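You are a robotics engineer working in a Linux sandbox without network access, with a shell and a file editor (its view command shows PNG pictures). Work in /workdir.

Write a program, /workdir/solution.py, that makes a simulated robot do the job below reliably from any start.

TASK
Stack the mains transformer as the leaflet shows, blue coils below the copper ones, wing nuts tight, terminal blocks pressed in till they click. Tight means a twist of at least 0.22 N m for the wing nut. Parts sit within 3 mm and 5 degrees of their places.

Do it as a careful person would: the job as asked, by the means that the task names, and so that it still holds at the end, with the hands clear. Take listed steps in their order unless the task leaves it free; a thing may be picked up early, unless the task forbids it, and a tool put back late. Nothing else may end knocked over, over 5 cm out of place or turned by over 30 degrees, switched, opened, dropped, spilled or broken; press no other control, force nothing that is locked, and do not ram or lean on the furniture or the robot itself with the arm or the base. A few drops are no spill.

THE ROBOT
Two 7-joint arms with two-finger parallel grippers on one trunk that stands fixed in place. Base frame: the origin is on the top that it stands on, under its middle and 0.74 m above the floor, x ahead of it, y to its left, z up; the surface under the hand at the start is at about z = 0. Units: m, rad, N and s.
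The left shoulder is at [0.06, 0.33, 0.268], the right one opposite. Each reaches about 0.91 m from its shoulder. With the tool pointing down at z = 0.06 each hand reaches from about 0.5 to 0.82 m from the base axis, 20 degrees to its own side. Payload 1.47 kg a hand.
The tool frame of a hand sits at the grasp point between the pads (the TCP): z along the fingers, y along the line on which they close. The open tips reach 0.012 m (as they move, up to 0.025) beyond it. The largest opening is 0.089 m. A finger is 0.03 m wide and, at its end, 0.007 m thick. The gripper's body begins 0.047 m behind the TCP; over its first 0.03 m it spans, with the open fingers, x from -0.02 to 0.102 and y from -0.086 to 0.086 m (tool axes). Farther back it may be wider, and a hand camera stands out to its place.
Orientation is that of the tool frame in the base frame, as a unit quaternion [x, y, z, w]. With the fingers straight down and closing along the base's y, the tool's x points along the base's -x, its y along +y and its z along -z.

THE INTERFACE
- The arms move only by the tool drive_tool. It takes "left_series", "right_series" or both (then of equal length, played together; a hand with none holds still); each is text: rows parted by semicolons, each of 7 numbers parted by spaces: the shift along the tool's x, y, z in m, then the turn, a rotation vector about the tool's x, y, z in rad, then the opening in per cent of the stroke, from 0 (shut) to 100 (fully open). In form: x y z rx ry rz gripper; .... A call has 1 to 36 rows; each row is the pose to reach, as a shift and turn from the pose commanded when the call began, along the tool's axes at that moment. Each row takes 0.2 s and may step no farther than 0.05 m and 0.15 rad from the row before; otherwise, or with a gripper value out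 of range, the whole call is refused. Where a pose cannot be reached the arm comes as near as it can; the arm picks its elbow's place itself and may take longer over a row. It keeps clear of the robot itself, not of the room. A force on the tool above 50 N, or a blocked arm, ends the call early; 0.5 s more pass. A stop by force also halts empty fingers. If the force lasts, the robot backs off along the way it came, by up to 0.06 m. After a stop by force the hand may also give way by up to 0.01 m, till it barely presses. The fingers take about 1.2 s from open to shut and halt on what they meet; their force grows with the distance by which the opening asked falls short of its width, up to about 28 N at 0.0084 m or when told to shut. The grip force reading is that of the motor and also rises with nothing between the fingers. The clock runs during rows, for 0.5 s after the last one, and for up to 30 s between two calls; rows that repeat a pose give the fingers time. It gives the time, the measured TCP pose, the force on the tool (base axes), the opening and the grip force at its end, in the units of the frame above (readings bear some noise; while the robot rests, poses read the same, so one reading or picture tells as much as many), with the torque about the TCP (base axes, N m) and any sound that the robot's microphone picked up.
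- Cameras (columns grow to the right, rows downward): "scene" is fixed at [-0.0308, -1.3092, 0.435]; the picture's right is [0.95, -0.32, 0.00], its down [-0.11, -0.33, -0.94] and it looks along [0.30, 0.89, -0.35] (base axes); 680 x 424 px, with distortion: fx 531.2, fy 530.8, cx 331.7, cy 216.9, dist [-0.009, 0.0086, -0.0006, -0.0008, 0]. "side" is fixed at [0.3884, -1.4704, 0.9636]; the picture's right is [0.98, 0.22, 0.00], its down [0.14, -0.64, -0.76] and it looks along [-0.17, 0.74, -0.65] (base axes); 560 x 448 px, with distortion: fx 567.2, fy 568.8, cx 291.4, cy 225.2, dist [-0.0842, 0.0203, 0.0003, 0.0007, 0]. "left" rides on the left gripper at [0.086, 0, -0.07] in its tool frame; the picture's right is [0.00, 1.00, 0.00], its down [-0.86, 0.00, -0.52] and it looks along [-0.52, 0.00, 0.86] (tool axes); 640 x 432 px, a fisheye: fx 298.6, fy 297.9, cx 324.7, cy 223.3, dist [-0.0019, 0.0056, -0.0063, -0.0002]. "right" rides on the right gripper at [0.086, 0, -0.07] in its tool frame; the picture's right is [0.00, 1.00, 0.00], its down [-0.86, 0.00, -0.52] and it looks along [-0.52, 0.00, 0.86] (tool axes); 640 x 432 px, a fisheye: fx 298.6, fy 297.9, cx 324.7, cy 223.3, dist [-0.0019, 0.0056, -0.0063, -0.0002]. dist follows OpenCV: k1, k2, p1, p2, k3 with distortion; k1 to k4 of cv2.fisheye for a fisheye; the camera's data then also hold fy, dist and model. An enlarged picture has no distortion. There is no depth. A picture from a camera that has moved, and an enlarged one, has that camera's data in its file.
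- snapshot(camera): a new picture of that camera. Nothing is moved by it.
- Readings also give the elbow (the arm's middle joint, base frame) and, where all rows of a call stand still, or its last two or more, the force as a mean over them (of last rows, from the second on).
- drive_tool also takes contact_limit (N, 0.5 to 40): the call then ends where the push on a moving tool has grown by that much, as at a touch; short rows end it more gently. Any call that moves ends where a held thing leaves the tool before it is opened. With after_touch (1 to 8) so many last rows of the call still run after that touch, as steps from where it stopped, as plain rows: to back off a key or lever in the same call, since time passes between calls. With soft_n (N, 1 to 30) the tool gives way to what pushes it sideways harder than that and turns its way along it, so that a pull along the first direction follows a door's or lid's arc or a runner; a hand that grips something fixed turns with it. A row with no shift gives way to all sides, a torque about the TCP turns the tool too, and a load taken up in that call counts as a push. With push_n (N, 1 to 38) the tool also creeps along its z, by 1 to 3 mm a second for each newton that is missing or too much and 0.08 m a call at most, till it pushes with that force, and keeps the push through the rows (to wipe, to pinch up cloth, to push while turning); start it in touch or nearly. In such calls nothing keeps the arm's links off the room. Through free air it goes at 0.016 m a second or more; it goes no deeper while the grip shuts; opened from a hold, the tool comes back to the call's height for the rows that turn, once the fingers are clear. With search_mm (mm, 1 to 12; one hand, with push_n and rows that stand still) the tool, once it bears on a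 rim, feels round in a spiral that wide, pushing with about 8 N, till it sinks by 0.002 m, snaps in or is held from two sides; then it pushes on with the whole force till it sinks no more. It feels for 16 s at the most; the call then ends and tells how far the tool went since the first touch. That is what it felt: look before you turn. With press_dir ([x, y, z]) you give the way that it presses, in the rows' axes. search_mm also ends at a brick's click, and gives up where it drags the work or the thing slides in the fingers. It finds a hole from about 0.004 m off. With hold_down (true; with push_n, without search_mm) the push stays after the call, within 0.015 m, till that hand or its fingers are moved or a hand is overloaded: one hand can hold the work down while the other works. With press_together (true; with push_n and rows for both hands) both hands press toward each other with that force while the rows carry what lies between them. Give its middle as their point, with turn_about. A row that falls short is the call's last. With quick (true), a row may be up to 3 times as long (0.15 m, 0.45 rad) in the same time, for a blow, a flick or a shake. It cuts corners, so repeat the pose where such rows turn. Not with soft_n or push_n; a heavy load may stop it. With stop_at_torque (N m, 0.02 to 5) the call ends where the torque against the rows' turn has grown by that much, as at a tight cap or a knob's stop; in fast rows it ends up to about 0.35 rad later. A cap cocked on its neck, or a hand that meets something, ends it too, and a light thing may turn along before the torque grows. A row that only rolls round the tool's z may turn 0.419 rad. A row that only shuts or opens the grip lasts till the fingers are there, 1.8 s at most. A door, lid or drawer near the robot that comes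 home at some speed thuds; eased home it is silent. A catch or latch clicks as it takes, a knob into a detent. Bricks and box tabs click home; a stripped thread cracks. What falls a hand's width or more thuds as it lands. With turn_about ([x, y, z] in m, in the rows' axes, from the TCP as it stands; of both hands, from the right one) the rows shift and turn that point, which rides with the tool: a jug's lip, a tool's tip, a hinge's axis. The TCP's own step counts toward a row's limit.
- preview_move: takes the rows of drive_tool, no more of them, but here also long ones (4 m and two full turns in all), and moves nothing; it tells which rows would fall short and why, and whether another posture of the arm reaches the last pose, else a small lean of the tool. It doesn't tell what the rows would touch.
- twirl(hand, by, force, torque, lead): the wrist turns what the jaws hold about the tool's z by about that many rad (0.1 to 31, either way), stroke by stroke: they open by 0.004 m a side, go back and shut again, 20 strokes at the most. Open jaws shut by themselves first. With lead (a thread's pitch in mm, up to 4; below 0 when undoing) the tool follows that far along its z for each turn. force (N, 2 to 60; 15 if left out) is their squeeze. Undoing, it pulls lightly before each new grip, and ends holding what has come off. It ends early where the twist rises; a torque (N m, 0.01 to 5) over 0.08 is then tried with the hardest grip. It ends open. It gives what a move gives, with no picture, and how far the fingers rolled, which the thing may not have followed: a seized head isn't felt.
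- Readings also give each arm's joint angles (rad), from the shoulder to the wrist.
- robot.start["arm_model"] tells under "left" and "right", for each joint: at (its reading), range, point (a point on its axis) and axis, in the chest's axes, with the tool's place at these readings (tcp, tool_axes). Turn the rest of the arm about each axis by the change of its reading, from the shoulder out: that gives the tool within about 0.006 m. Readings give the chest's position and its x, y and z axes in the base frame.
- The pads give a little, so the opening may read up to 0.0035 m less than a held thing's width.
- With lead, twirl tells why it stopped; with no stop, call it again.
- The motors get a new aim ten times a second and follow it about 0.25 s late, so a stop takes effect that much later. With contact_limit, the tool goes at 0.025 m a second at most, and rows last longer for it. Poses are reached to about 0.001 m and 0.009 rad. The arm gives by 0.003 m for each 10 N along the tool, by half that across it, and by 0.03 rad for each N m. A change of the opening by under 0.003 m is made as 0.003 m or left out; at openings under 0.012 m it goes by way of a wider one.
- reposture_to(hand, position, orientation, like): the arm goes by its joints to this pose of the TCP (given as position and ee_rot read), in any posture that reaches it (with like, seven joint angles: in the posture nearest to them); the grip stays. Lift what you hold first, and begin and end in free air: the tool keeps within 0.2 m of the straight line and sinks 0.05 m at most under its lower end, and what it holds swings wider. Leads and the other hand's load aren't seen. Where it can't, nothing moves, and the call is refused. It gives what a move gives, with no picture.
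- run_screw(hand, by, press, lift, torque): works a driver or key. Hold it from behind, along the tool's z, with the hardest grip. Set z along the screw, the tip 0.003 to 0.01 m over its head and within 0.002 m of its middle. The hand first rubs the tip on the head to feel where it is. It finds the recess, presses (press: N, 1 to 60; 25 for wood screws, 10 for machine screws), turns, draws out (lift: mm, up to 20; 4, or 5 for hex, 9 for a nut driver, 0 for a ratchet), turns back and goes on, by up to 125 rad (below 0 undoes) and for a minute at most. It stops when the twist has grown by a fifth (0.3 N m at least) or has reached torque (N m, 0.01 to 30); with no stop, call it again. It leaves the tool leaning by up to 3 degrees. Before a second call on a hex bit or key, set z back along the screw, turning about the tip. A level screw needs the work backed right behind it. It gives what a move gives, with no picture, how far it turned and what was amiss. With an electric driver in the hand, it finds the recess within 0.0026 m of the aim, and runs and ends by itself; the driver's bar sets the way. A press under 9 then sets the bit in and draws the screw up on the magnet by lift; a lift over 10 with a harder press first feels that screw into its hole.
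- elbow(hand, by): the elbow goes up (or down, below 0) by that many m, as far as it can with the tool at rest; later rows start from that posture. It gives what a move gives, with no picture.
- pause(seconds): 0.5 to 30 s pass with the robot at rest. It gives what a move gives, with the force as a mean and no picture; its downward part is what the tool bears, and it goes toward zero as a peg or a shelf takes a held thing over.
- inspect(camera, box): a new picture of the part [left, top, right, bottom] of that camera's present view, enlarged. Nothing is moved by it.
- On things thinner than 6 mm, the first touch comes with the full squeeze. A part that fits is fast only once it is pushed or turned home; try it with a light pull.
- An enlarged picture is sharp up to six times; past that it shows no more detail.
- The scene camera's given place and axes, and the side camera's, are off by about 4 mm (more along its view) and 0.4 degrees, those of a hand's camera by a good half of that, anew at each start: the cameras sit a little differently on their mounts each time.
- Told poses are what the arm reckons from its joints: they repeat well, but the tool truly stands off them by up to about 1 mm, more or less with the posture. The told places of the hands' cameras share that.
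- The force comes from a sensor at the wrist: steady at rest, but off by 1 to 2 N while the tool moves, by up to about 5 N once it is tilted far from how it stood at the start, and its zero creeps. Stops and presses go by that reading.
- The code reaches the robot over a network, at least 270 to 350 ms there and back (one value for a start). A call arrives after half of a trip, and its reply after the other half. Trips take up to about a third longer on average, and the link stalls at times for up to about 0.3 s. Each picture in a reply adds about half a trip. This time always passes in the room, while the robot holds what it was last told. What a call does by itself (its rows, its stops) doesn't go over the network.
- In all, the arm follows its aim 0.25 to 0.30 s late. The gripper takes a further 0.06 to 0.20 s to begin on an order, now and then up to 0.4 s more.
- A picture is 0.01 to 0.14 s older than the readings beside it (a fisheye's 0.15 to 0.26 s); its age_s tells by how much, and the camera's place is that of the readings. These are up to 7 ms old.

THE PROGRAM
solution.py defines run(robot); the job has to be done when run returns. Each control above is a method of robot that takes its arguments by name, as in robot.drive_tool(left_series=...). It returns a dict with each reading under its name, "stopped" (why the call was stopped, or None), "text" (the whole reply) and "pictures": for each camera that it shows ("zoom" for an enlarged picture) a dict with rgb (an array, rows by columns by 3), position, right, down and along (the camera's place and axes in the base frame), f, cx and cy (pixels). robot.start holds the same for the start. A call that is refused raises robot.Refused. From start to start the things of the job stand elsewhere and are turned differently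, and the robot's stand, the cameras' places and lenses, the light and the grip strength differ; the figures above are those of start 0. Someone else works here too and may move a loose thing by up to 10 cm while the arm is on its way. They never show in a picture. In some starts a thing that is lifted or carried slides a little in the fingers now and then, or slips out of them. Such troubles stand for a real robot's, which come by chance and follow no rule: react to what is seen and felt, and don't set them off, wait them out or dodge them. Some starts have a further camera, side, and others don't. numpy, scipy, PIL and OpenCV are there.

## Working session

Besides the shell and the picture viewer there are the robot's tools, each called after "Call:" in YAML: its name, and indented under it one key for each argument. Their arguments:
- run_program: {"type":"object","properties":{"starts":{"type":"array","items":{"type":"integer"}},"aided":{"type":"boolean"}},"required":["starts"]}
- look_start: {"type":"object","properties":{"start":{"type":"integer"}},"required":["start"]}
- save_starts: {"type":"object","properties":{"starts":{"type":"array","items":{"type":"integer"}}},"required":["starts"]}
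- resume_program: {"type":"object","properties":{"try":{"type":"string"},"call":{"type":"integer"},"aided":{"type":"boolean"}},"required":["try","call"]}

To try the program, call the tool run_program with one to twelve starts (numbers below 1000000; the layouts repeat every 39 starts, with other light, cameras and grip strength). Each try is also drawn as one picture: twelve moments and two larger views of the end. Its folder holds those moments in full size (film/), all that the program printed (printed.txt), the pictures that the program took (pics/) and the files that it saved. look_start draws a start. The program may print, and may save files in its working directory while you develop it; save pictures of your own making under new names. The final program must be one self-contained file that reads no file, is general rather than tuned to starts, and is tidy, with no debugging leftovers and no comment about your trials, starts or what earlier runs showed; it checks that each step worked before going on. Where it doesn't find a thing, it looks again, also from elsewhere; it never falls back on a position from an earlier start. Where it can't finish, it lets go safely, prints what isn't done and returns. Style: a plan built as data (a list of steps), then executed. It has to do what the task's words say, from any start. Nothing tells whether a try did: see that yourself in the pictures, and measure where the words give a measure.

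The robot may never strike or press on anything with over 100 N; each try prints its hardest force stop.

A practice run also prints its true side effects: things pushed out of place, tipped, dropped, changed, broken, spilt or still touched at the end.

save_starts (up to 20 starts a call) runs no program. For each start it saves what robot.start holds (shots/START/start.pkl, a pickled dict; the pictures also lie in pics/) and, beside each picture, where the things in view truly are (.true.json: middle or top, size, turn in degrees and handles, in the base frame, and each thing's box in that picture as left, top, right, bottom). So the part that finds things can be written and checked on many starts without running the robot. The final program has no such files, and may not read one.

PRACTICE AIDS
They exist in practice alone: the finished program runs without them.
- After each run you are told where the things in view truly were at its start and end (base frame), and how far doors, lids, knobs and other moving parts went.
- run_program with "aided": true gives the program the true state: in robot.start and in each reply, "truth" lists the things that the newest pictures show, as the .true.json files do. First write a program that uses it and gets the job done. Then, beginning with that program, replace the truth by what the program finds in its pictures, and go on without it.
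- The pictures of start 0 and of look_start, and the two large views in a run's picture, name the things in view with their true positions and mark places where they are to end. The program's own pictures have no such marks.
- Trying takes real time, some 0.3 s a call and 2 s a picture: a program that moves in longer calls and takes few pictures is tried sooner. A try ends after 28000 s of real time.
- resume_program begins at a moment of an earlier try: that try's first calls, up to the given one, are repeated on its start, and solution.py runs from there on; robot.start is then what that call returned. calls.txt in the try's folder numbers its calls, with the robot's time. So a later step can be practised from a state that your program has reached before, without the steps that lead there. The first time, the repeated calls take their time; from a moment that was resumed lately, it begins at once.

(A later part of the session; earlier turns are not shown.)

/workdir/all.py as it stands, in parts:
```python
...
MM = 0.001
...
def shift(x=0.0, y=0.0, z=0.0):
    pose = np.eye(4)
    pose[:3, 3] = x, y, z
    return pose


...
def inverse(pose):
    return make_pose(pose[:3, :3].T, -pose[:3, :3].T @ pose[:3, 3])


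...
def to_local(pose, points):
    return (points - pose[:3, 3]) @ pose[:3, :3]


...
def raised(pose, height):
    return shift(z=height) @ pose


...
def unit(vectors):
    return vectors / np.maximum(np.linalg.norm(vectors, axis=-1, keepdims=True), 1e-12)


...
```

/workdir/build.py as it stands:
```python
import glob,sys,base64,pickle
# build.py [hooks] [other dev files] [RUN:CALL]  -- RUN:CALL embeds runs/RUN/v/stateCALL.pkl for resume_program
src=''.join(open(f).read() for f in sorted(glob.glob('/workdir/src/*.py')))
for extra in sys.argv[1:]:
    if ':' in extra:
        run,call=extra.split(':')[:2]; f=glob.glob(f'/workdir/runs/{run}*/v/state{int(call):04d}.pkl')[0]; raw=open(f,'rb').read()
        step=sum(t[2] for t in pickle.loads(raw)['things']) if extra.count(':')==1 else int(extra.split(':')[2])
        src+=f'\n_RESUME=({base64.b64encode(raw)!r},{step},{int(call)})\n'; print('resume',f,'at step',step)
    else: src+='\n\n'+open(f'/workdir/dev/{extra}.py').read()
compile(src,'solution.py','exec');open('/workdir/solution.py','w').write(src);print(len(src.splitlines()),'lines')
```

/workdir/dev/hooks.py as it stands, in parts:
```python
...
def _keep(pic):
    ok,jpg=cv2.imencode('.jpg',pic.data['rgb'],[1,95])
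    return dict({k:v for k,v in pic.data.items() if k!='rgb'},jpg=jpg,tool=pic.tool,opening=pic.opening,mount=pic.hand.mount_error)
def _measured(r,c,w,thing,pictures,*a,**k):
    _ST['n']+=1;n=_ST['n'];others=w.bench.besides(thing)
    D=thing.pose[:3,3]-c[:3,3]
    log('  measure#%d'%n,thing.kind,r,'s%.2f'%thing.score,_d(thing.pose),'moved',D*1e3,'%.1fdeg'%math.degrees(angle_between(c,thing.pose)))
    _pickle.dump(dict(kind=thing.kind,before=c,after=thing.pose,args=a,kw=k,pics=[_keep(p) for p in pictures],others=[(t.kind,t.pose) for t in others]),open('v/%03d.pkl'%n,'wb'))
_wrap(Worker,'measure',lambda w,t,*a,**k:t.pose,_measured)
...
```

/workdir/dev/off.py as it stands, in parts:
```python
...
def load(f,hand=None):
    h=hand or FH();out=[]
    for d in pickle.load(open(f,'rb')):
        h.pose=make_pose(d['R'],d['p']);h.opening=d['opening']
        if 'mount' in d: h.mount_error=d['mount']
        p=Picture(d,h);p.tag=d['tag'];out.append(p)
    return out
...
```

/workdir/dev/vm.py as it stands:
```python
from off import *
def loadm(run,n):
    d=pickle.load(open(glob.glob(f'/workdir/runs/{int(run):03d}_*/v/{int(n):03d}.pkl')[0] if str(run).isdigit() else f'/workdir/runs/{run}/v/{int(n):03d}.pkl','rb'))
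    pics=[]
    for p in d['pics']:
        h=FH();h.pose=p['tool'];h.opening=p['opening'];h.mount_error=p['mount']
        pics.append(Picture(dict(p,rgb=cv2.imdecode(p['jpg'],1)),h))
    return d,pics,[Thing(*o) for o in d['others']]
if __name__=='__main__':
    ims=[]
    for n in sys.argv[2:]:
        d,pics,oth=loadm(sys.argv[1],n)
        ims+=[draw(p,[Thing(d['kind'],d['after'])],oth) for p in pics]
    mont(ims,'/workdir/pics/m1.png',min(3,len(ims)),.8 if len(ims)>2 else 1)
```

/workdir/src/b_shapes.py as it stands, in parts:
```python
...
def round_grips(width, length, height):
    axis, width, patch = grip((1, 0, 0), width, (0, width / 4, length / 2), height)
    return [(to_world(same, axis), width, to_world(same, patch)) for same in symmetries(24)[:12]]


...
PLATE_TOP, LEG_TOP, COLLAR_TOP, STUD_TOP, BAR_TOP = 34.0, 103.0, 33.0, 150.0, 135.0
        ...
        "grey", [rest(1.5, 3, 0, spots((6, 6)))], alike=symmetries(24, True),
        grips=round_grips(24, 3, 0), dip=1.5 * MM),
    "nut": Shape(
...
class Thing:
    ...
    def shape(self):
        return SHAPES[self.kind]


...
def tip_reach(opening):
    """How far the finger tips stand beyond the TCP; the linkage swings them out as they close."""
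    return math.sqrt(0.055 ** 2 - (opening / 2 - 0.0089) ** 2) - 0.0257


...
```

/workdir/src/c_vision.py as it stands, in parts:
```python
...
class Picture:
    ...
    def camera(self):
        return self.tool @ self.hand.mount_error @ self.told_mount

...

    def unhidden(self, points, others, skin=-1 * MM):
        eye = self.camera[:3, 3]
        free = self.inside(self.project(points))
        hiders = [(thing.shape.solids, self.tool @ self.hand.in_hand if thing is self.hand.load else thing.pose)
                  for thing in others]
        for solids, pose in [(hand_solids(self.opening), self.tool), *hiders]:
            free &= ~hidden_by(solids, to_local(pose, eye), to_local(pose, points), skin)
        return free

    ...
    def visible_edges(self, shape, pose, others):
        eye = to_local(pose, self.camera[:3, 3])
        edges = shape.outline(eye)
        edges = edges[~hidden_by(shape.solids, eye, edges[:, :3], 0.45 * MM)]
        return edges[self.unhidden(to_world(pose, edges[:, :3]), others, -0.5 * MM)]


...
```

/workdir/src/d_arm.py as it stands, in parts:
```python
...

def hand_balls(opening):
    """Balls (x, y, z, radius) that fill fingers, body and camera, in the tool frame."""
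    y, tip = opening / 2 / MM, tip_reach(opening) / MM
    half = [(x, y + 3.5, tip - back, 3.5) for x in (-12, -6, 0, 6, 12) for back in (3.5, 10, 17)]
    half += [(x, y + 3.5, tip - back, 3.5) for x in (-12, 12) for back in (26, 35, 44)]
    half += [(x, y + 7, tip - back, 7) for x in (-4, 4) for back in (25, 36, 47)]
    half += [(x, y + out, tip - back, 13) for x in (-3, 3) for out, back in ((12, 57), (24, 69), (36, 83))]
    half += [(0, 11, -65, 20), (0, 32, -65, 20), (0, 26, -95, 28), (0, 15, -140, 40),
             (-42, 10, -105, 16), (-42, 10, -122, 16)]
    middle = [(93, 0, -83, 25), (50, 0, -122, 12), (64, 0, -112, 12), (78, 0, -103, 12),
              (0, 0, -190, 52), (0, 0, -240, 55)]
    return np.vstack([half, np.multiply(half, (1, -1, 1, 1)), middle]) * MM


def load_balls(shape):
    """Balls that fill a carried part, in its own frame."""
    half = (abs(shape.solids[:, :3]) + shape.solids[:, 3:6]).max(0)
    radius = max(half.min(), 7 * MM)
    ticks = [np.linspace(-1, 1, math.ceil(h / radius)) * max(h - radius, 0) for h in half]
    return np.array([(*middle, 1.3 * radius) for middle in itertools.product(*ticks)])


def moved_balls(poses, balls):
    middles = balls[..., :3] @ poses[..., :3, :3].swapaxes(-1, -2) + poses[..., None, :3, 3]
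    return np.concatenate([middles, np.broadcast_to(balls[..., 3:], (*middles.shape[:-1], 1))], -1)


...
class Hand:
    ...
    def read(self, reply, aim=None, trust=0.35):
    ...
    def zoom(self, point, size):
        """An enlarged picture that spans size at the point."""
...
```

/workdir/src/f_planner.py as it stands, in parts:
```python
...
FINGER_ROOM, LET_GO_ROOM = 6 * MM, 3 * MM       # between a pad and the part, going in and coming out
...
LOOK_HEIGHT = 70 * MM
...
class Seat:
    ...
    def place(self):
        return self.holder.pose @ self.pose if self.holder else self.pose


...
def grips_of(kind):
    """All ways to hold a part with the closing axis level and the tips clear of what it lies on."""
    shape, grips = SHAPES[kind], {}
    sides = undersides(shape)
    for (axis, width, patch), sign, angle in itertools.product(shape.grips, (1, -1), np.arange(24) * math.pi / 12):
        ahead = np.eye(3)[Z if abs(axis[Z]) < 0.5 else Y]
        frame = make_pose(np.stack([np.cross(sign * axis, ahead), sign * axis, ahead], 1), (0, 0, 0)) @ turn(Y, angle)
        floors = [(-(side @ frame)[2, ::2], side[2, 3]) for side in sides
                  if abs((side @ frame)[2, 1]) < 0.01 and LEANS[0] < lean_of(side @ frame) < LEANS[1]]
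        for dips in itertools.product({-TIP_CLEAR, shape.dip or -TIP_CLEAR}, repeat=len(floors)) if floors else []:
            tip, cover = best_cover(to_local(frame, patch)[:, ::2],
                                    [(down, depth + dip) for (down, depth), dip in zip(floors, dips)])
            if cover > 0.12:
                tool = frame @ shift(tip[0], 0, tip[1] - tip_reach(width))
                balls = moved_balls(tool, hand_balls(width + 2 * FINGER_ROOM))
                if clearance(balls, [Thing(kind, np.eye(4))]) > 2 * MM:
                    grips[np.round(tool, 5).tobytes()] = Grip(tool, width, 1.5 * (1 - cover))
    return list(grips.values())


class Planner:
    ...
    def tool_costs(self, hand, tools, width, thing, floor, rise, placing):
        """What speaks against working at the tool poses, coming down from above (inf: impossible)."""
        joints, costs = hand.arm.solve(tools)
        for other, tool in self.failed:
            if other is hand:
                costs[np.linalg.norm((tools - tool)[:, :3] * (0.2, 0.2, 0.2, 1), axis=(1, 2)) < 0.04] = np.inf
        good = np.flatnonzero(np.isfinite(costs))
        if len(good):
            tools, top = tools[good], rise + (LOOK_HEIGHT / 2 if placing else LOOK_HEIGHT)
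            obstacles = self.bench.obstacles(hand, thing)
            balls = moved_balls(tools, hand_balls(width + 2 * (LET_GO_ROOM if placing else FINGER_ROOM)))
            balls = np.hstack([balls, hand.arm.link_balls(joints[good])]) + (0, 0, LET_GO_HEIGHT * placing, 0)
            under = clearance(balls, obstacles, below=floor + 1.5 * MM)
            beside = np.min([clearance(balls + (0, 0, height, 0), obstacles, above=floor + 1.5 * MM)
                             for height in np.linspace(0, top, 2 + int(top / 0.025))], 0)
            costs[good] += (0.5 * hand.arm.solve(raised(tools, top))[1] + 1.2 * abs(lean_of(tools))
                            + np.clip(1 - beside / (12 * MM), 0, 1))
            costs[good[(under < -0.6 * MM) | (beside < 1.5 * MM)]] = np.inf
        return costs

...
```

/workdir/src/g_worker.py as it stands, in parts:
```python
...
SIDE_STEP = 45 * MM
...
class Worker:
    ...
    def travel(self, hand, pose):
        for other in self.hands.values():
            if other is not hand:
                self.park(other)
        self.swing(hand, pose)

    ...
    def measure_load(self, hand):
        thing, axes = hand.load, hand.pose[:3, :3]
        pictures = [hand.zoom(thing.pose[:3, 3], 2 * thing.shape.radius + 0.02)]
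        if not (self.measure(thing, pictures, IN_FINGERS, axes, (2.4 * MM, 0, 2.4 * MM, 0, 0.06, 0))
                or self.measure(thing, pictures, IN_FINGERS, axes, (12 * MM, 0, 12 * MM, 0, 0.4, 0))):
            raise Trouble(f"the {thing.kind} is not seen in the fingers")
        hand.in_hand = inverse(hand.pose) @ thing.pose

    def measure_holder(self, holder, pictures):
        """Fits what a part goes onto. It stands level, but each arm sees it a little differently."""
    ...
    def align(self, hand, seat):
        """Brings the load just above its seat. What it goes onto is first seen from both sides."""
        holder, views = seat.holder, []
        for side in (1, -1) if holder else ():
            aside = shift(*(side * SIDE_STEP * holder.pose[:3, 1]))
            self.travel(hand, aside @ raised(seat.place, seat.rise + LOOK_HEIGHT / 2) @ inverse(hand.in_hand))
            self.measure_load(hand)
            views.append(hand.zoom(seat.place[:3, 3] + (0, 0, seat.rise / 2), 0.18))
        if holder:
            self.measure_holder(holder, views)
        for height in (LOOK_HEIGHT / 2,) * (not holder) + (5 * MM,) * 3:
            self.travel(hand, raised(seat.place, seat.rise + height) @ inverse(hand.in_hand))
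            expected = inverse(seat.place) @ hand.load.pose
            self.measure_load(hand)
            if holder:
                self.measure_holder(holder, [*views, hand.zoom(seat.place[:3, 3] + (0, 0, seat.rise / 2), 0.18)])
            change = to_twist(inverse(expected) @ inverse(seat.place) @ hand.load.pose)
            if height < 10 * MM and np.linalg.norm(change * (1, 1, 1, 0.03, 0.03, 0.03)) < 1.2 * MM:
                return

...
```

```bash
cd /workdir && cat runs/014_start1/log.txt | cut -c1-200 | sed -n '8,52p'; ls runs/014_start1/v; cd dev; python3 vm.py 14 5 11
```

```text
[320 648 128s]    . drive l 6 {'contact_limit': 2} (215.8 -109.9 38.4 h-106 l0) op 42.5 g0 F [-0.5, 0.6, 0.5] Tz -0.01 q3 -0.1 q7 -0.7  
[321 650 128s]    . drive l 2  (215.8 -109.9 38.6 h-106 l0) op 30.0 g24 F [-0.5, 0.5, 0.5] Tz 0.0 q3 -0.1 q7 -0.7  
[322 652 129s]    . drive l 2  (216.0 -110.2 79.3 h-106 l0) op 30.0 g24 F [-0.6, 0.7, -1.1] Tz -0.01 q3 -0.1 q7 -0.6  
[322 652 129s]  > put
[324 657 133s]    . drive l 21  (367.4 -130.8 211.9 h19 l-0) op 30.0 g24 F [-0.6, 0.8, -1.0] Tz -0.01 q3 -0.4 q7 1.2  
[325 657 134s]   measure#2 bar True s0.87 (367.4 -131.1 188.9 y-160.9 t0.2) moved [ 0.11 -0.22 -0.43] 0.3deg
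[328 660 136s]    . drive l 6  (397.4 -216.3 212.0 h20 l-0) op 30.0 g24 F [-0.4, 0.7, -0.9] Tz -0.02 q3 -0.3 q7 1.3  
[329 660 137s]   measure#3 bar True s0.85 (397.3 -216.2 189.1 y-160.4 t0.4) moved [-0.11  0.45  0.12] 0.1deg
[330 660 139s]   measure#4 core True s0.62 (382.3 -173.3 0.0 y19.0 t0.0) moved [0.42 0.85 0.03] 0.6deg
[332 664 140s]    . drive l 5  (381.6 -173.2 182.1 h19 l0) op 30.0 g24 F [-0.4, 0.5, -1.0] Tz -0.01 q3 -0.4 q7 1.2  
[333 664 141s]   measure#5 bar True s0.81 (381.7 -172.7 158.9 y-161.0 t0.4) moved [ 0.08  0.19 -0.26] 0.1deg
[334 664 143s]   measure#6 core True s0.64 (382.3 -173.2 0.1 y18.6 t0.1) moved [-0.    0.07  0.1 ] 0.4deg
[335 669 146s]    . drive l 12 {'contact_limit': 6} (382.7 -173.8 171.0 h19 l-0) op 30.0 g24 F [-0.9, 1.2, -0.8] Tz 0.08 q3 -0.4 q7 1.2  
[336 671 149s]    . drive l 4 {'contact_limit': 7} (382.3 -173.9 159.7 h19 l-0) op 30.0 g24 F [-0.6, 0.6, -0.5] Tz 0.08 q3 -0.4 q7 1.2  
[337 674 153s]    . drive l 8 {'contact_limit': 3} (382.5 -173.8 154.4 h19 l0) op 30.0 g24 F [-0.6, 0.8, 0.5] Tz 0.06 q3 -0.4 q7 1.2 stopped in row 8 (left): contact's line, as far along as the tool g
[338 676 154s]    . drive l 2  (382.5 -173.8 154.4 h19 l0) op 35.5 g0 F [-0.6, 0.5, 0.2] Tz -0.01 q3 -0.4 q7 1.2  
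[339 677 155s]    . drive l 3  (382.6 -173.8 212.7 h19 l-0) op 35.5 g0 F [-0.5, 0.7, 0.1] Tz -0.01 q3 -0.4 q7 1.2  
[339 677 156s] LEG washer (243.8 -366.3 19.5 y-0.0 t0.0) left w24 (244.0 -366.0 47.8 h-120 l15) -> (458.6 -146.7 165.0 h-56 l15) last cost 1.6 1.1s
[341 687 158s]    . drive l 36  (249.1 -361.0 151.5 h-116 l14) op 35.5 g0 F [-0.6, 0.7, 0.6] Tz 0.01 q3 0.2 q7 -0.8  
[342 688 159s]    . drive l 3  (243.3 -365.8 117.3 h-120 l15) op 35.5 g0 F [-0.7, 0.7, 0.2] Tz 0.03 q3 0.2 q7 -0.8  
[343 688 160s]   measure#7 washer True s0.90 (245.9 -365.9 19.5 y-0.0 t0.0) moved [ 2.03  0.44 -0.  ] 0.0deg
[344 690 160s]    . drive l 2  (245.9 -365.6 91.8 h-120 l15) op 35.5 g0 F [-0.7, 0.5, 0.2] Tz 0.03 q3 0.2 q7 -0.9  
[345 694 161s]    . drive l 15 {'contact_limit': 3} (245.9 -365.8 51.2 h-120 l15) op 35.5 g0 F [-0.8, 0.7, 0.0] Tz 0.04 q3 0.2 q7 -0.9  
[346 696 162s]    . drive l 5 {'contact_limit': 2} (245.9 -365.8 46.9 h-120 l15) op 35.5 g0 F [-0.9, 0.7, -0.1] Tz 0.04 q3 0.2 q7 -0.9  
[347 698 163s]    . drive l 2  (246.6 -366.1 48.6 h-120 l15) op 0.0 g18 F [-0.1, 0.9, 2.4] Tz 0.04 q3 0.2 q7 -0.9 stopped in row 2 (left): the held thing left the tool; the commanded pose is now the m
[348 699 163s]    . drive l 2  (246.4 -365.9 48.7 h-120 l15) op 36.0 g0 F [-0.8, 0.5, 0.1] Tz 0.02 q3 0.2 q7 -0.9  
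[349 701 164s]    . drive l 3  (246.8 -365.9 118.5 h-120 l15) op 36.0 g0 F [-0.7, 0.7, 0.4] Tz 0.03 q3 0.2 q7 -0.9  
[349 701 164s] TROUBLE in take : the fingers did not close on the washer
[349 701 164s] Traceback (most recent call last):
  File "solution.py", line 1600, in run
    try: _run(robot)
         ~~~~^^^^^^^
  File "solution.py", line 1502, in run
    worker.bring(step.kind, Seat(shift(step.x * MM, 0, step.z * MM), worker.bench.core, step.rise * MM))
    ~~~~~~~~~~~~^^^^^^^^^^^^^^^^^^^^^^^^^^^^^^^^^^^^^^^^^^^^^^^^^^^^^^^^^^^^^^^^^^^^^^^^^^^^^^^^^^^^^^^^
  File "solution.py", line 1543, in g
    try: r=f(*a,**k)
           ~^^^^^^^^
  File "solution.py", line 1461, in bring
    self.take(thing, leg)
    ~~~~~~~~~^^^^^^^^^^^^
  File "solution.py", line 1543, in g
    try: r=f(*a,**k)
           ~^^^^^^^^
  File "solution.py", line 1403, in take
001.pkl
002.pkl
003.pkl
004.pkl
005.pkl
006.pkl
007.pkl
state0311.pkl
state0339.pkl
state0349.pklTraceback (most recent call last):
  File "/workdir/dev/vm.py", line 12, in <module>
    d,pics,oth=loadm(sys.argv[1],n)
               ~~~~~^^^^^^^^^^^^^^^
  File "/workdir/dev/vm.py", line 3, in loadm
    d=pickle.load(open(glob.glob(f'/workdir/runs/{int(run):03d}_*/v/{int(n):03d}.pkl')[0] if str(run).isdigit() else f'/workdir/runs/{run}/v/{int(n):03d}.pkl','rb'))
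                       ~~~~~~~~~~~~~~~~~~~~~~~~~~~~~~~~~~~~~~~~~~~~~~~~~~~~~~~~~~~~~~~^^^
IndexError: list index out of range
```

View /workdir/pics/m1.png

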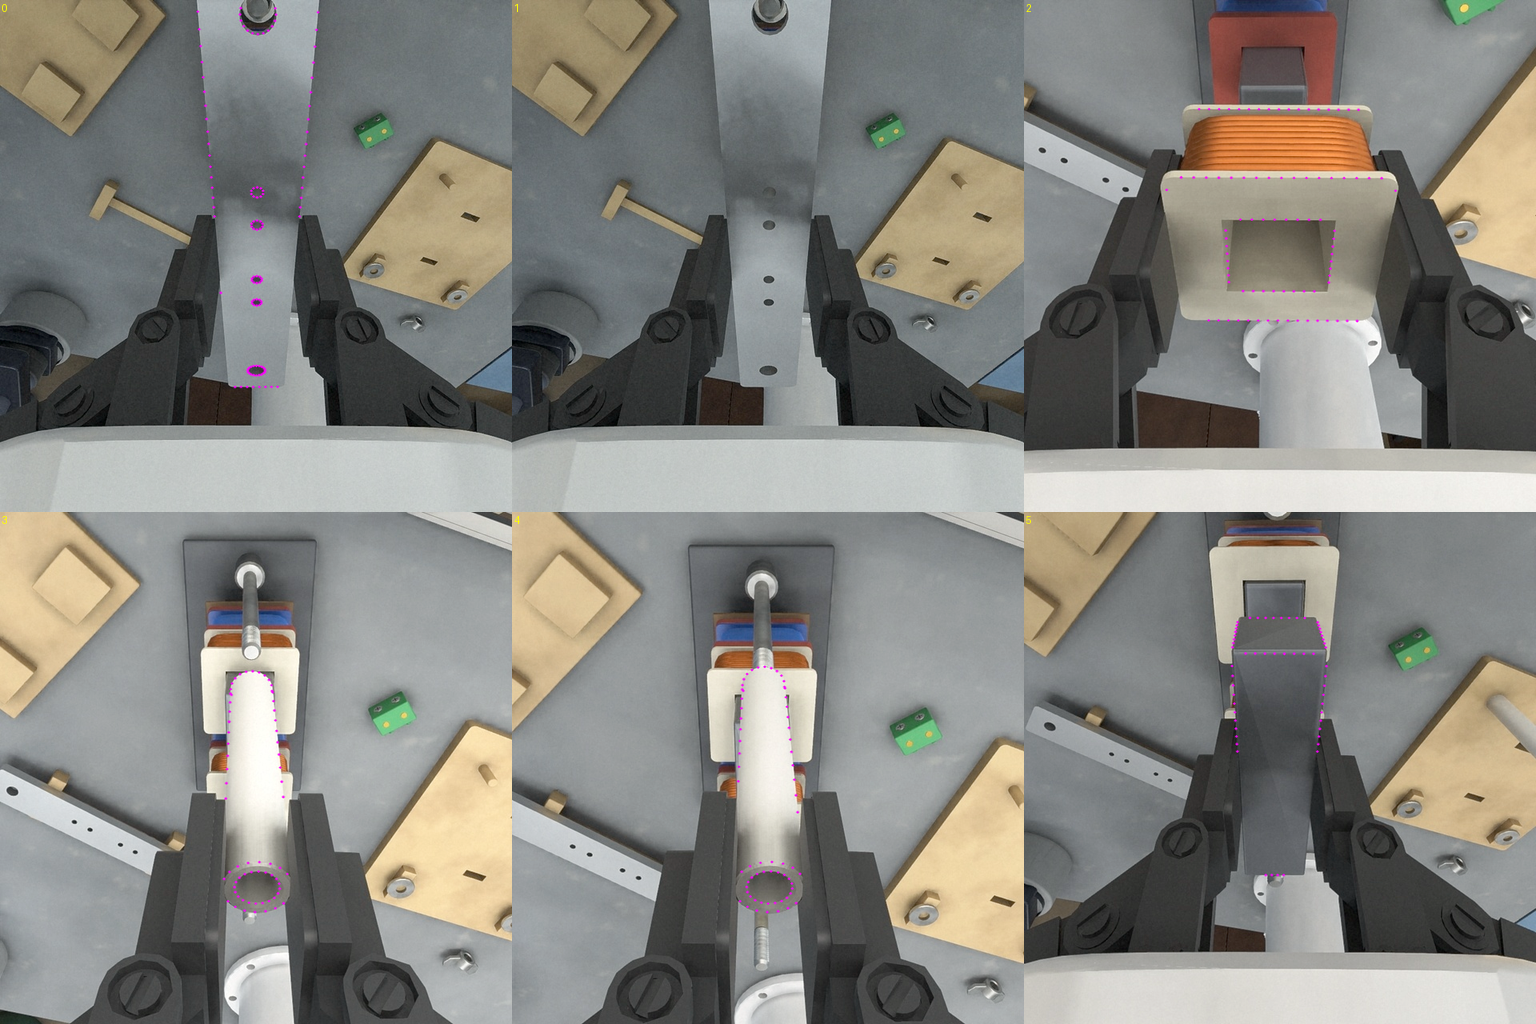

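```bash
cd /workdir/dev; python3 vm.py 14 6 5 7
```

```text
(no output)
```

View /workdir/pics/m1.png

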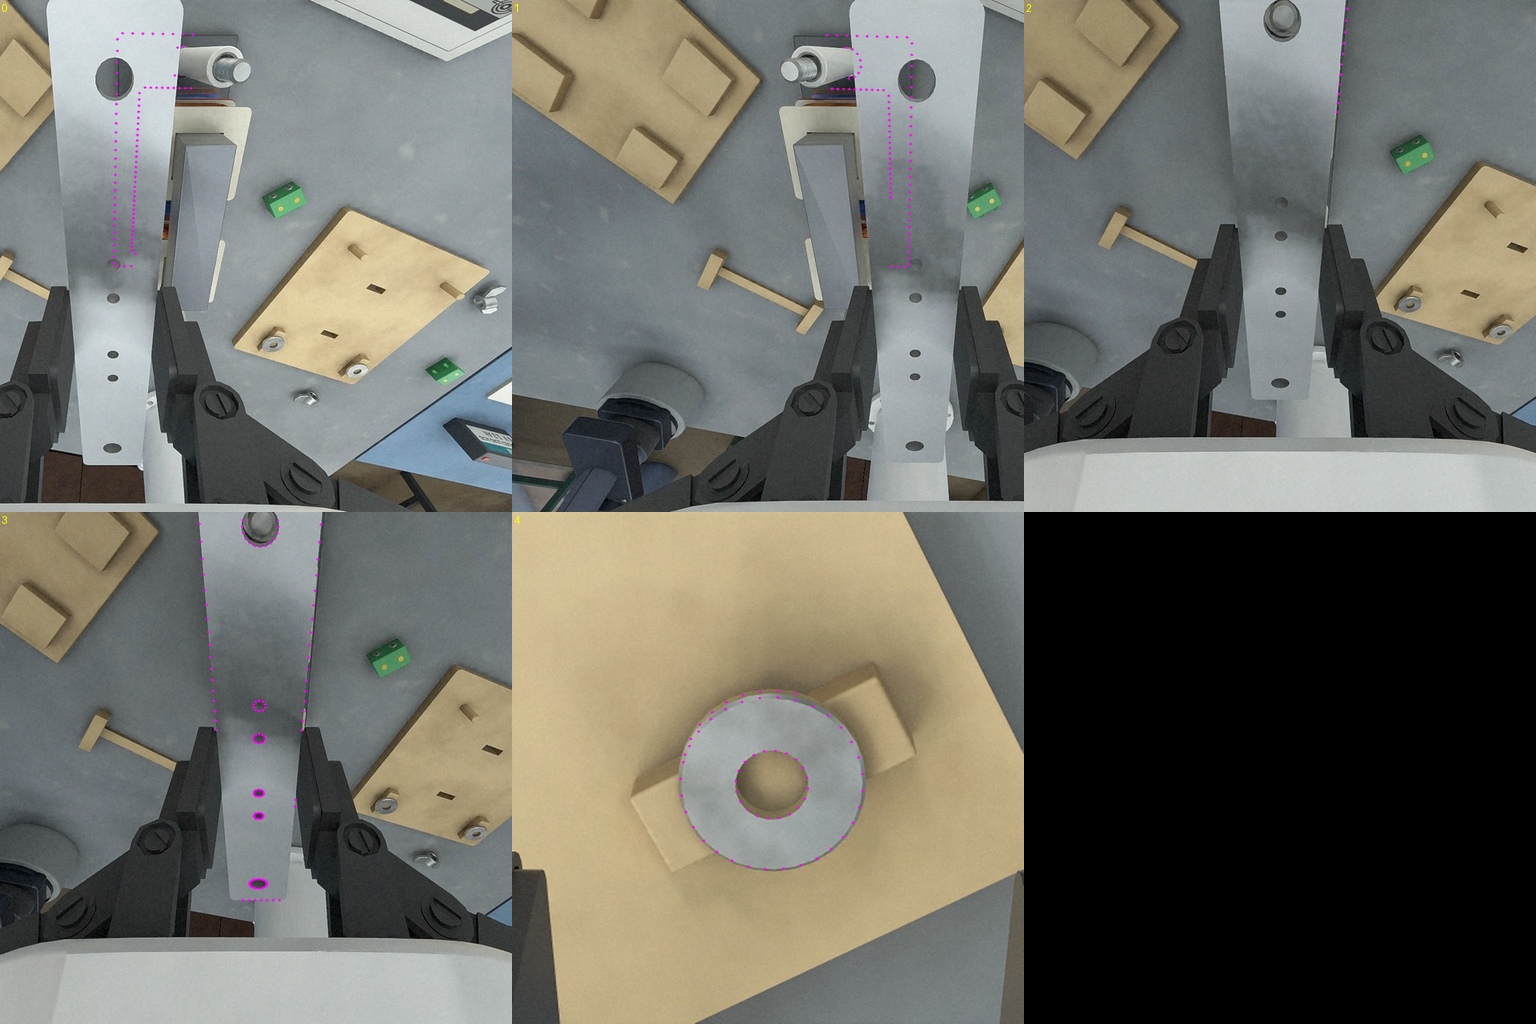

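```bash
cd /workdir && python3 - <<'E'
p='src/g_worker.py';s=open(p).read()
old=s[s.index("        holder, views = seat.holder, []"):s.index("        for height in (LOOK_HEIGHT / 2,) * (not holder)")]
new='''        holder, views = seat.holder, []
        if holder:
            tool = seat.place @ inverse(hand.in_hand)
            height = max(seat.rise + LOOK_HEIGHT / 2, STUD_TOP * MM + 0.03 - seat.place[2, 3]) * (holder in self.bench.stack)
            ahead, across = unit(np.cross(tool[:3, 1], (0, 0, -1))), tool[:3, 1]
            long = hand.load.shape.radius > 0.07
            for back, side in [(0, 1), (0.11, 1), (0.11, -1), (0, -1)] if long else [(0.03, 1), (0.03, -1)]:
                self.travel(hand, shift(*(side * SIDE_STEP * across - back * ahead)) @ raised(tool, max(height, 0.045)))
                views.append(hand.zoom(seat.place[:3, 3] + (0, 0, seat.rise / 2), 0.22 if long else 0.16))
            self.measure_holder(holder, views)
            self.measure_load(hand)
'''
s=s.replace(old,new)
s=s.replace('''            if holder:
                self.measure_holder(holder, [*views, hand.zoom(seat.place[:3, 3] + (0, 0, seat.rise / 2), 0.18)])''','''            if holder and not long:
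                self.measure_holder(holder, [*views, hand.zoom(seat.place[:3, 3] + (0, 0, seat.rise / 2), 0.16)])''')
s=s.replace("(holder in self.bench.stack)",'(holder.kind != "board")')
open(p,'w').write(s)
p='src/f_planner.py';s=open(p).read()
s=s.replace('''            balls = moved_balls(tools, hand_balls(width + 2 * (LET_GO_ROOM if placing else FINGER_ROOM)))
''','''            room = LET_GO_ROOM if placing else FINGER_ROOM
            balls = moved_balls(tools, np.vstack([hand_balls(width)[:TIP_BALLS], hand_balls(width + 2 * room)]))
''')
s=s.replace("1.5 * (1 - cover))","2.5 * (1 - cover))")
open(p,'w').write(s)
p='src/d_arm.py';s=open(p).read()
old=s[s.index("def hand_balls"):s.index("def load_balls")]
new='''def tip_balls(opening):
    """Balls (x, y, z, radius) that fill the finger tips, in the tool frame."""
    y, tip = opening / 2 / MM, tip_reach(opening) / MM
    return np.array([(x, side * (y + 3.5), tip - back, 3.5) for side in (1, -1) for x in (-12, -6, 0, 6, 12)
                     for back in (3.5, 10, 17)]) * MM


def hand_balls(opening):
    """Balls that fill fingers, body and camera."""
    y, tip = opening / 2 / MM, tip_reach(opening) / MM
    half = [(x, y + 3.5, tip - back, 3.5) for x in (-12, 12) for back in (26, 35, 44)]
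    half += [(x, y + 7, tip - back, 7) for x in (-4, 4) for back in (25, 36, 47)]
    half += [(x, y + out, tip - back, 13) for x in (-3, 3) for out, back in ((12, 57), (24, 69), (36, 83))]
    half += [(0, 11, -65, 20), (0, 32, -65, 20), (0, 26, -95, 28), (0, 15, -140, 40),
             (-42, 10, -105, 16), (-42, 10, -122, 16)]
    middle = [(93, 0, -83, 25), (50, 0, -122, 12), (64, 0, -112, 12), (78, 0, -103, 12),
              (0, 0, -190, 52), (0, 0, -240, 55)]
    return np.vstack([tip_balls(opening), np.vstack([half, np.multiply(half, (1, -1, 1, 1)), middle]) * MM])


'''
s=s.replace(old,new)
open(p,'w').write(s)
s=open('src/f_planner.py').read().replace("hand_balls(width)[:TIP_BALLS]","tip_balls(width)");open('src/f_planner.py','w').write(s)
p='src/b_shapes.py';s=open(p).read()
s=s.replace("grips=round_grips(24, 3, 0), dip=1.5 * MM","grips=round_grips(24, 3, 0), dip=3 * MM")
s=s.replace("(0, width / 4, length / 2), height)","(0, width / 8, length / 2), height)")
open(p,'w').write(s)
p='src/c_vision.py';s=open(p).read()
s=s.replace('''    def unhidden(self, points, others, skin=-1 * MM):''','''    def unhidden(self, points, others):''')
s=s.replace("to_local(pose, points), skin)\n        return free","to_local(pose, points), -0.8 * MM)\n        return free")
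s=s.replace("edges[:, :3]), others, -0.5 * MM)]","edges[:, :3]), others)]")
open(p,'w').write(s)
# offline: remember which thing is the load
p='dev/hooks.py';s=open(p).read()
s=s.replace("mount=pic.hand.mount_error)","mount=pic.hand.mount_error,in_hand=pic.hand.in_hand)")
s=s.replace("others=[(t.kind,t.pose) for t in others])","others=[(t.kind,t.pose) for t in others],load=[i for i,t in enumerate(others) if t is pictures[0].hand.load])")
open(p,'w').write(s)
p='dev/vm.py';s=open(p).read()
s=s.replace("    pics=[]\n","    pics=[];oth=[Thing(*o) for o in d['others']]\n")
s=s.replace("h.mount_error=p['mount']\n","h.mount_error=p['mount'];h.in_hand=p.get('in_hand');h.load=oth[d['load'][0]] if d.get('load') else None\n")
s=s.replace("return d,pics,[Thing(*o) for o in d['others']]","return d,pics,oth")
open(p,'w').write(s)
E
cat dev/off.py; python3 build.py hooks 013:309
```

```text
import sys,pickle,time;sys.path+=['/workdir','/workdir/dev']
import glob
src=''.join(open(f).read() for f in sorted(glob.glob('/workdir/src/*.py')))
exec(compile(src,'/workdir/all.py','exec')); open('/workdir/all.py','w').write(src)
from mont import mont
np.set_printoptions(suppress=True,precision=2,linewidth=200)
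class FH:
    mount_error=np.eye(4);load=None
def load(f,hand=None):
    h=hand or FH();out=[]
    for d in pickle.load(open(f,'rb')):
        h.pose=make_pose(d['R'],d['p']);h.opening=d['opening']
        if 'mount' in d: h.mount_error=d['mount']
        p=Picture(d,h);p.tag=d['tag'];out.append(p)
    return out
def draw(pic,things,others=(),k=1,gam=.8,crop=None):
    im=cv2.resize((255*(pic.image/255)**gam).astype(np.uint8),None,fx=k,fy=k,interpolation=cv2.INTER_CUBIC)
    for t in things:
        e=pic.visible_edges(t.shape,t.pose,[o for o in others if o is not t])
        for u in (pic.project(to_world(t.pose,e[:,:3]))+.5)*k-.5: cv2.circle(im,(int(u[0]*16),int(u[1]*16)),16,(255,0,255),-1,cv2.LINE_AA,4)
    return im
NAMES={'transformer core':'core','iron yoke':'yoke','clamp bar':'bar','fibre spacer':'spacer','primary coil':'blue coil','secondary coil':'copper coil','stud sleeve':'sleeve','steel washer':'washer','wing nut':'nut'}
def desc(T): return '%.1f %.1f %.1f yaw %.1f'%(*(T[:3,3]*1e3),math.degrees(math.atan2(T[1,0],T[0,0])))
resume /workdir/runs/013_start1/v/state0309.pkl at step 11
1615 lines
```

Call:
resume_program:
  try: "013_start1"
  call: 309
  aided: true

```text
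start 1: the program ran to its end; ended at 751 s after 70 calls; force stops 0; side effects: none; picture: runs/015_start1/film.png
truly, at the start (base frame, m): transformer core middle [0.382, -0.173, 0.075], turned -160.0 degrees; iron yoke middle [0.438, 0.223, 0.012], turned -134.0 degrees; clamp bar middle [0.215, -0.109, 0.016], turned -106.0 degrees; fibre spacer middle [0.371, 0.069, 0.02], turned -116.0 degrees; primary coil middle [0.208, 0.094, 0.014], turned 59.0 degrees; fibre spacer middle [0.333, -0.006, 0.02], turned -116.0 degrees; secondary coil middle [0.561, -0.399, 0.014], turned 38.0 degrees; stud sleeve middle [0.375, -0.37, 0.057], turned -92.0 degrees; steel washer middle [0.245, -0.365, 0.02], turned -92.0 degrees; fibre spacer middle [0.446, 0.032, 0.02], turned -116.0 degrees; primary coil middle [0.229, 0.246, 0.014], turned -28.0 degrees; fibre spacer middle [0.409, -0.043, 0.02], turned -116.0 degrees; secondary coil middle [0.147, -0.559, 0.014], turned 138.0 degrees; stud sleeve middle [0.37, -0.49, 0.057], turned -92.0 degrees; steel washer middle [0.24, -0.485, 0.02], turned -92.0 degrees; wing nut middle [0.161, -0.481, 0.008], turned -95.0 degrees
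truly, at the end (base frame, m): transformer core middle [0.382, -0.173, 0.075], turned -160.0 degrees; iron yoke middle [0.382, -0.173, 0.116], turned -160.0 degrees; clamp bar middle [0.382, -0.174, 0.132], turned 20.0 degrees; fibre spacer middle [0.346, -0.186, 0.071], turned -160.0 degrees; primary coil middle [0.417, -0.161, 0.054], turned 20.0 degrees; fibre spacer middle [0.346, -0.186, 0.037], turned 110.0 degrees; secondary coil middle [0.417, -0.16, 0.088], turned 110.0 degrees; stud sleeve middle [0.458, -0.146, 0.081], turned -50.0 degrees; steel washer middle [0.458, -0.146, 0.137], turned -56.0 degrees; fibre spacer middle [0.418, -0.161, 0.071], turned -160.0 degrees; primary coil middle [0.346, -0.186, 0.054], turned -70.0 degrees; fibre spacer middle [0.418, -0.16, 0.037], turned -160.0 degrees; secondary coil middle [0.345, -0.186, 0.088], turned -161.0 degrees; stud sleeve middle [0.306, -0.201, 0.081], turned -47.0 degrees; steel washer middle [0.238, -0.485, 0.02], turned -93.0 degrees; wing nut middle [0.161, -0.481, 0.008], turned -95.0 degrees
resumed with ['arm_model', 'chest axes', 'chest position', 'clock', 'pictures', 'stopped', 'text', 'truth'] []
   self.take(thing, leg)
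    ~~~~~~~~~^^^^^^^^^^^^
  File "solution.py", line 1553, in g
    try: r=f(*a,**k)
           ~^^^^^^^^
  File "solution.py", line 1410, in take
    raise Trouble(f"the fingers did not close on the {thing.kind}")
<run_path>.Trouble: the fingers did not close on the washer
```

```bash
cd /workdir && cat runs/015_start1/log.txt | cut -c1-180 | sed -n '12,82p' | grep -v "drive l [0-9]*  (" ; grep -E "^\[3(7[5-9])" runs/015_start1/log.txt | cut -c1-180| head; ls runs/015_start1/v; cd dev; python3 vm.py 15 2 11
```

```text
[334 666 21s]   measure#2 core True s0.62 (382.6 -174.4 -0.3 y19.6 t0.2) moved [ 0.8  -0.21 -0.3 ] 0.2deg
[335 666 22s]   measure#3 bar True s0.90 (367.1 -131.3 189.1 y-160.5 t0.2) moved [-0.19  0.16 -0.15] 0.1deg
[338 670 24s]   measure#4 bar True s0.85 (381.7 -174.1 158.4 y-160.5 t0.2) moved [-0.22 -0.07  0.19] 0.1deg
[339 674 26s]    . drive l 12 {'contact_limit': 6} (383.3 -174.3 171.4 h20 l-0) op 30.0 g24 F [-0.4, 0.7, -0.9] Tz -0.02 q3 -0.5 q7 1.2  
[340 676 27s]    . drive l 5 {'contact_limit': 7} (382.4 -174.0 159.1 h20 l-0) op 30.0 g24 F [-0.4, 0.5, -0.9] Tz -0.01 q3 -0.5 q7 1.2  
[341 679 29s]    . drive l 8 {'contact_limit': 3} (382.8 -174.1 154.9 h20 l-0) op 30.0 g24 F [-0.6, 0.7, 0.8] Tz -0.01 q3 -0.5 q7 1.2 stopped in row 8 (left): contact's line, as fa
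[343 682 32s] LEG washer (243.8 -366.3 19.5 y-0.0 t0.0) right w24 (247.8 -367.4 46.6 h-15 l-30) -> (462.4 -145.5 163.3 h20 l-30) last cost 1.9 1.4s
[348 699 37s]    . drive r 15  (246.6 -366.5 116.5 h-15 l-30) op 36.5 g0 F [0.7, 0.7, 0.6] Tz 0.09 q3 0.6 q7 -0.1  
[349 699 38s]   measure#5 washer True s0.82 (244.9 -364.8 19.5 y0.0 t0.0) moved [ 1.07  1.51 -0.  ] 0.0deg
[350 701 38s]    . drive r 2  (249.8 -366.1 90.9 h-15 l-30) op 36.5 g0 F [0.3, 0.7, 0.7] Tz 0.09 q3 0.6 q7 -0.1  
[351 705 39s]    . drive r 15 {'contact_limit': 3} (249.1 -366.3 50.7 h-15 l-30) op 36.0 g0 F [0.5, 0.7, 0.7] Tz 0.09 q3 0.6 q7 -0.1  
[352 707 39s]    . drive r 6 {'contact_limit': 2} (248.9 -366.0 46.5 h-15 l-30) op 36.0 g0 F [0.6, 0.7, 0.8] Tz 0.09 q3 0.6 q7 -0.1  
[353 708 40s]    . drive r 2  (249.0 -366.0 46.7 h-15 l-30) op 22.5 g23 F [0.6, 0.5, 1.4] Tz 0.08 q3 0.6 q7 -0.1  
[354 710 41s]    . drive r 2  (249.4 -366.2 86.3 h-15 l-30) op 22.5 g24 F [0.5, 0.8, 0.4] Tz 0.1 q3 0.6 q7 -0.1  
[354 710 41s]  > put
[356 713 43s]    . drive r 12  (450.2 -197.9 213.7 h20 l-30) op 22.5 g24 F [0.4, 0.3, 0.6] Tz 0.04 q3 0.9 q7 0.2  
[359 716 45s]    . drive r 7  (418.8 -112.7 212.6 h20 l-30) op 22.5 g24 F [0.4, 0.4, 0.6] Tz 0.04 q3 0.9 q7 0.4  
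[360 716 47s]   measure#6 core True s0.71 (380.9 -174.0 -0.2 y19.5 t0.1) moved [-1.69  0.39 -0.15] 0.1deg
[361 716 48s]   measure#7 washer True s0.91 (414.4 -114.1 185.5 y34.6 t1.3) moved [-0.47  0.11  0.16] 1.1deg
[363 720 49s]    . drive r 5  (461.9 -146.4 183.1 h19 l-31) op 22.5 g24 F [0.4, 0.4, 0.8] Tz 0.05 q3 0.9 q7 0.3  
[364 720 50s]   measure#8 washer True s0.90 (456.7 -147.3 156.0 y34.4 t0.9) moved [-0.26  0.22 -0.09] 0.6deg
[365 720 52s]   measure#9 core True s0.69 (381.0 -174.0 -0.2 y19.6 t0.1) moved [ 0.06 -0.02 -0.22] 0.1deg
[366 725 54s]    . drive r 12 {'contact_limit': 6} (462.6 -145.9 172.2 h20 l-30) op 22.5 g24 F [0.3, 0.2, 0.6] Tz 0.04 q3 0.9 q7 0.3  
[367 726 54s]    . drive r 2 {'contact_limit': 7} (463.0 -145.7 168.7 h20 l-30) op 22.5 g23 F [0.5, 0.5, 0.8] Tz 0.05 q3 0.9 q7 0.3  
[368 729 57s]    . drive r 8 {'contact_limit': 3} (463.5 -146.0 165.2 h20 l-30) op 22.5 g24 F [0.5, 0.5, 1.7] Tz 0.06 q3 0.9 q7 0.3 stopped in row 8 (right): contact's line, as far
[369 730 60s]    . drive r 2  (462.4 -146.1 165.1 h20 l-30) op 30.5 g0 F [0.6, 0.4, 0.9] Tz 0.05 q3 0.9 q7 0.3  
[370 732 60s]    . drive r 3  (462.5 -146.5 215.3 h20 l-30) op 30.0 g0 F [0.4, 0.4, 0.7] Tz 0.04 q3 0.9 q7 0.3  
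[370 732 61s] LEG washer (240.4 -485.7 19.5 y-0.0 t0.0) right w24 (238.9 -484.2 46.4 h-45 l-15) -> (302.7 -201.7 163.2 h20 l-15) last cost 1.3 0.8s
[372 738 62s]    . drive r 20  (239.9 -484.1 115.7 h-45 l-15) op 36.0 g0 F [0.2, 0.4, 0.5] Tz 0.02 q3 0.4 q7 -0.1  
[373 738 63s]   measure#10 washer True s0.88 (240.4 -484.5 19.5 y0.0 t0.0) moved [-0.05  1.19 -0.  ] 0.0deg
[374 740 63s]    . drive r 2  (239.4 -483.0 91.2 h-45 l-15) op 36.0 g0 F [0.2, 0.4, 0.7] Tz 0.02 q3 0.4 q7 -0.1  
[375 743 64s]    . drive r 15 {'contact_limit': 3} (239.3 -483.5 50.6 h-45 l-15) op 36.0 g0 F [0.3, 0.4, 0.5] Tz 0.03 q3 0.4 q7 -0.1  
[376 745 65s]    . drive r 6 {'contact_limit': 2} (239.4 -483.5 46.3 h-45 l-15) op 36.0 g0 F [0.2, 0.4, 0.7] Tz 0.03 q3 0.4 q7 -0.0  
[377 747 65s]    . drive r 2  (240.0 -484.2 48.5 h-45 l-15) op 0.0 g18 F [0.4, 0.8, 2.0] Tz 0.04 q3 0.4 q7 -0.0 stopped in row 1 (right): the held thing left the tool; the commande
[378 749 66s]    . drive r 2  (240.1 -484.2 48.4 h-45 l-15) op 36.0 g0 F [0.4, 0.5, 0.7] Tz 0.03 q3 0.4 q7 -0.0  
[379 750 66s]    . drive r 3  (240.0 -483.5 118.5 h-45 l-15) op 36.0 g0 F [0.1, 0.6, 0.6] Tz 0.02 q3 0.3 q7 -0.1  
[379 750 66s] TROUBLE in take : the fingers did not close on the washer
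[379 750 66s] Traceback (most recent call last):
  File "solution.py", line 1610, in run
    try: _run(robot)
         ~~~~^^^^^^^
  File "solution.py", line 1512, in run
    worker.bring(step.kind, Seat(shift(step.x * MM, 0, step.z * MM), worker.bench.core, step.rise * MM))
    ~~~~~~~~~~~~^^^^^^^^^^^^^^^^^^^^^^^^^^^^^^^^^^^^^^^^^^^^^^^^^^^^^^^^^^^^^^^^^^^^^^^^^^^^^^^^^^^^^^^^
  File "solution.py", line 1553, in g
    try: r=f(*a,**k)
           ~^^^^^^^^
  File "solution.py", line 1471, in bring
    self.take(thing, leg)
    ~~~~~~~~~^^^^^^^^^^^^
  File "solution.py", line 1553, in g
    try: r=f(*a,**k)
           ~^^^^^^^^
  File "solution.py", line 1410, in take
    raise Trouble(f"the fingers did not close on the {thing.kind}")
<run_path>.Trouble: the fingers did not close on the washer

[379 750 66s] END
[375 743 64s]    . drive r 15 {'contact_limit': 3} (239.3 -483.5 50.6 h-45 l-15) op 36.0 g0 F [0.3, 0.4, 0.5] Tz 0.03 q3 0.4 q7 -0.1  
[376 745 65s]    . drive r 6 {'contact_limit': 2} (239.4 -483.5 46.3 h-45 l-15) op 36.0 g0 F [0.2, 0.4, 0.7] Tz 0.03 q3 0.4 q7 -0.0  
[377 747 65s]    . drive r 2  (240.0 -484.2 48.5 h-45 l-15) op 0.0 g18 F [0.4, 0.8, 2.0] Tz 0.04 q3 0.4 q7 -0.0 stopped in row 1 (right): the held thing left the tool; the commande
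[378 749 66s]    . drive r 2  (240.1 -484.2 48.4 h-45 l-15) op 36.0 g0 F [0.4, 0.5, 0.7] Tz 0.03 q3 0.4 q7 -0.0  
[379 750 66s]    . drive r 3  (240.0 -483.5 118.5 h-45 l-15) op 36.0 g0 F [0.1, 0.6, 0.6] Tz 0.02 q3 0.3 q7 -0.1  
[379 750 66s] TROUBLE in take : the fingers did not close on the washer
[379 750 66s] Traceback (most recent call last):
[379 750 66s] END
001.pkl
002.pkl
003.pkl
004.pkl
005.pkl
006.pkl
007.pkl
008.pkl
009.pkl
010.pkl
state0311.pkl
state0343.pkl
state0370.pkl
state0379.pklTraceback (most recent call last):
  File "/workdir/dev/vm.py", line 12, in <module>
    d,pics,oth=loadm(sys.argv[1],n)
               ~~~~~^^^^^^^^^^^^^^^
  File "/workdir/dev/vm.py", line 3, in loadm
    d=pickle.load(open(glob.glob(f'/workdir/runs/{int(run):03d}_*/v/{int(n):03d}.pkl')[0] if str(run).isdigit() else f'/workdir/runs/{run}/v/{int(n):03d}.pkl','rb'))
                       ~~~~~~~~~~~~~~~~~~~~~~~~~~~~~~~~~~~~~~~~~~~~~~~~~~~~~~~~~~~~~~~^^^
IndexError: list index out of range
```

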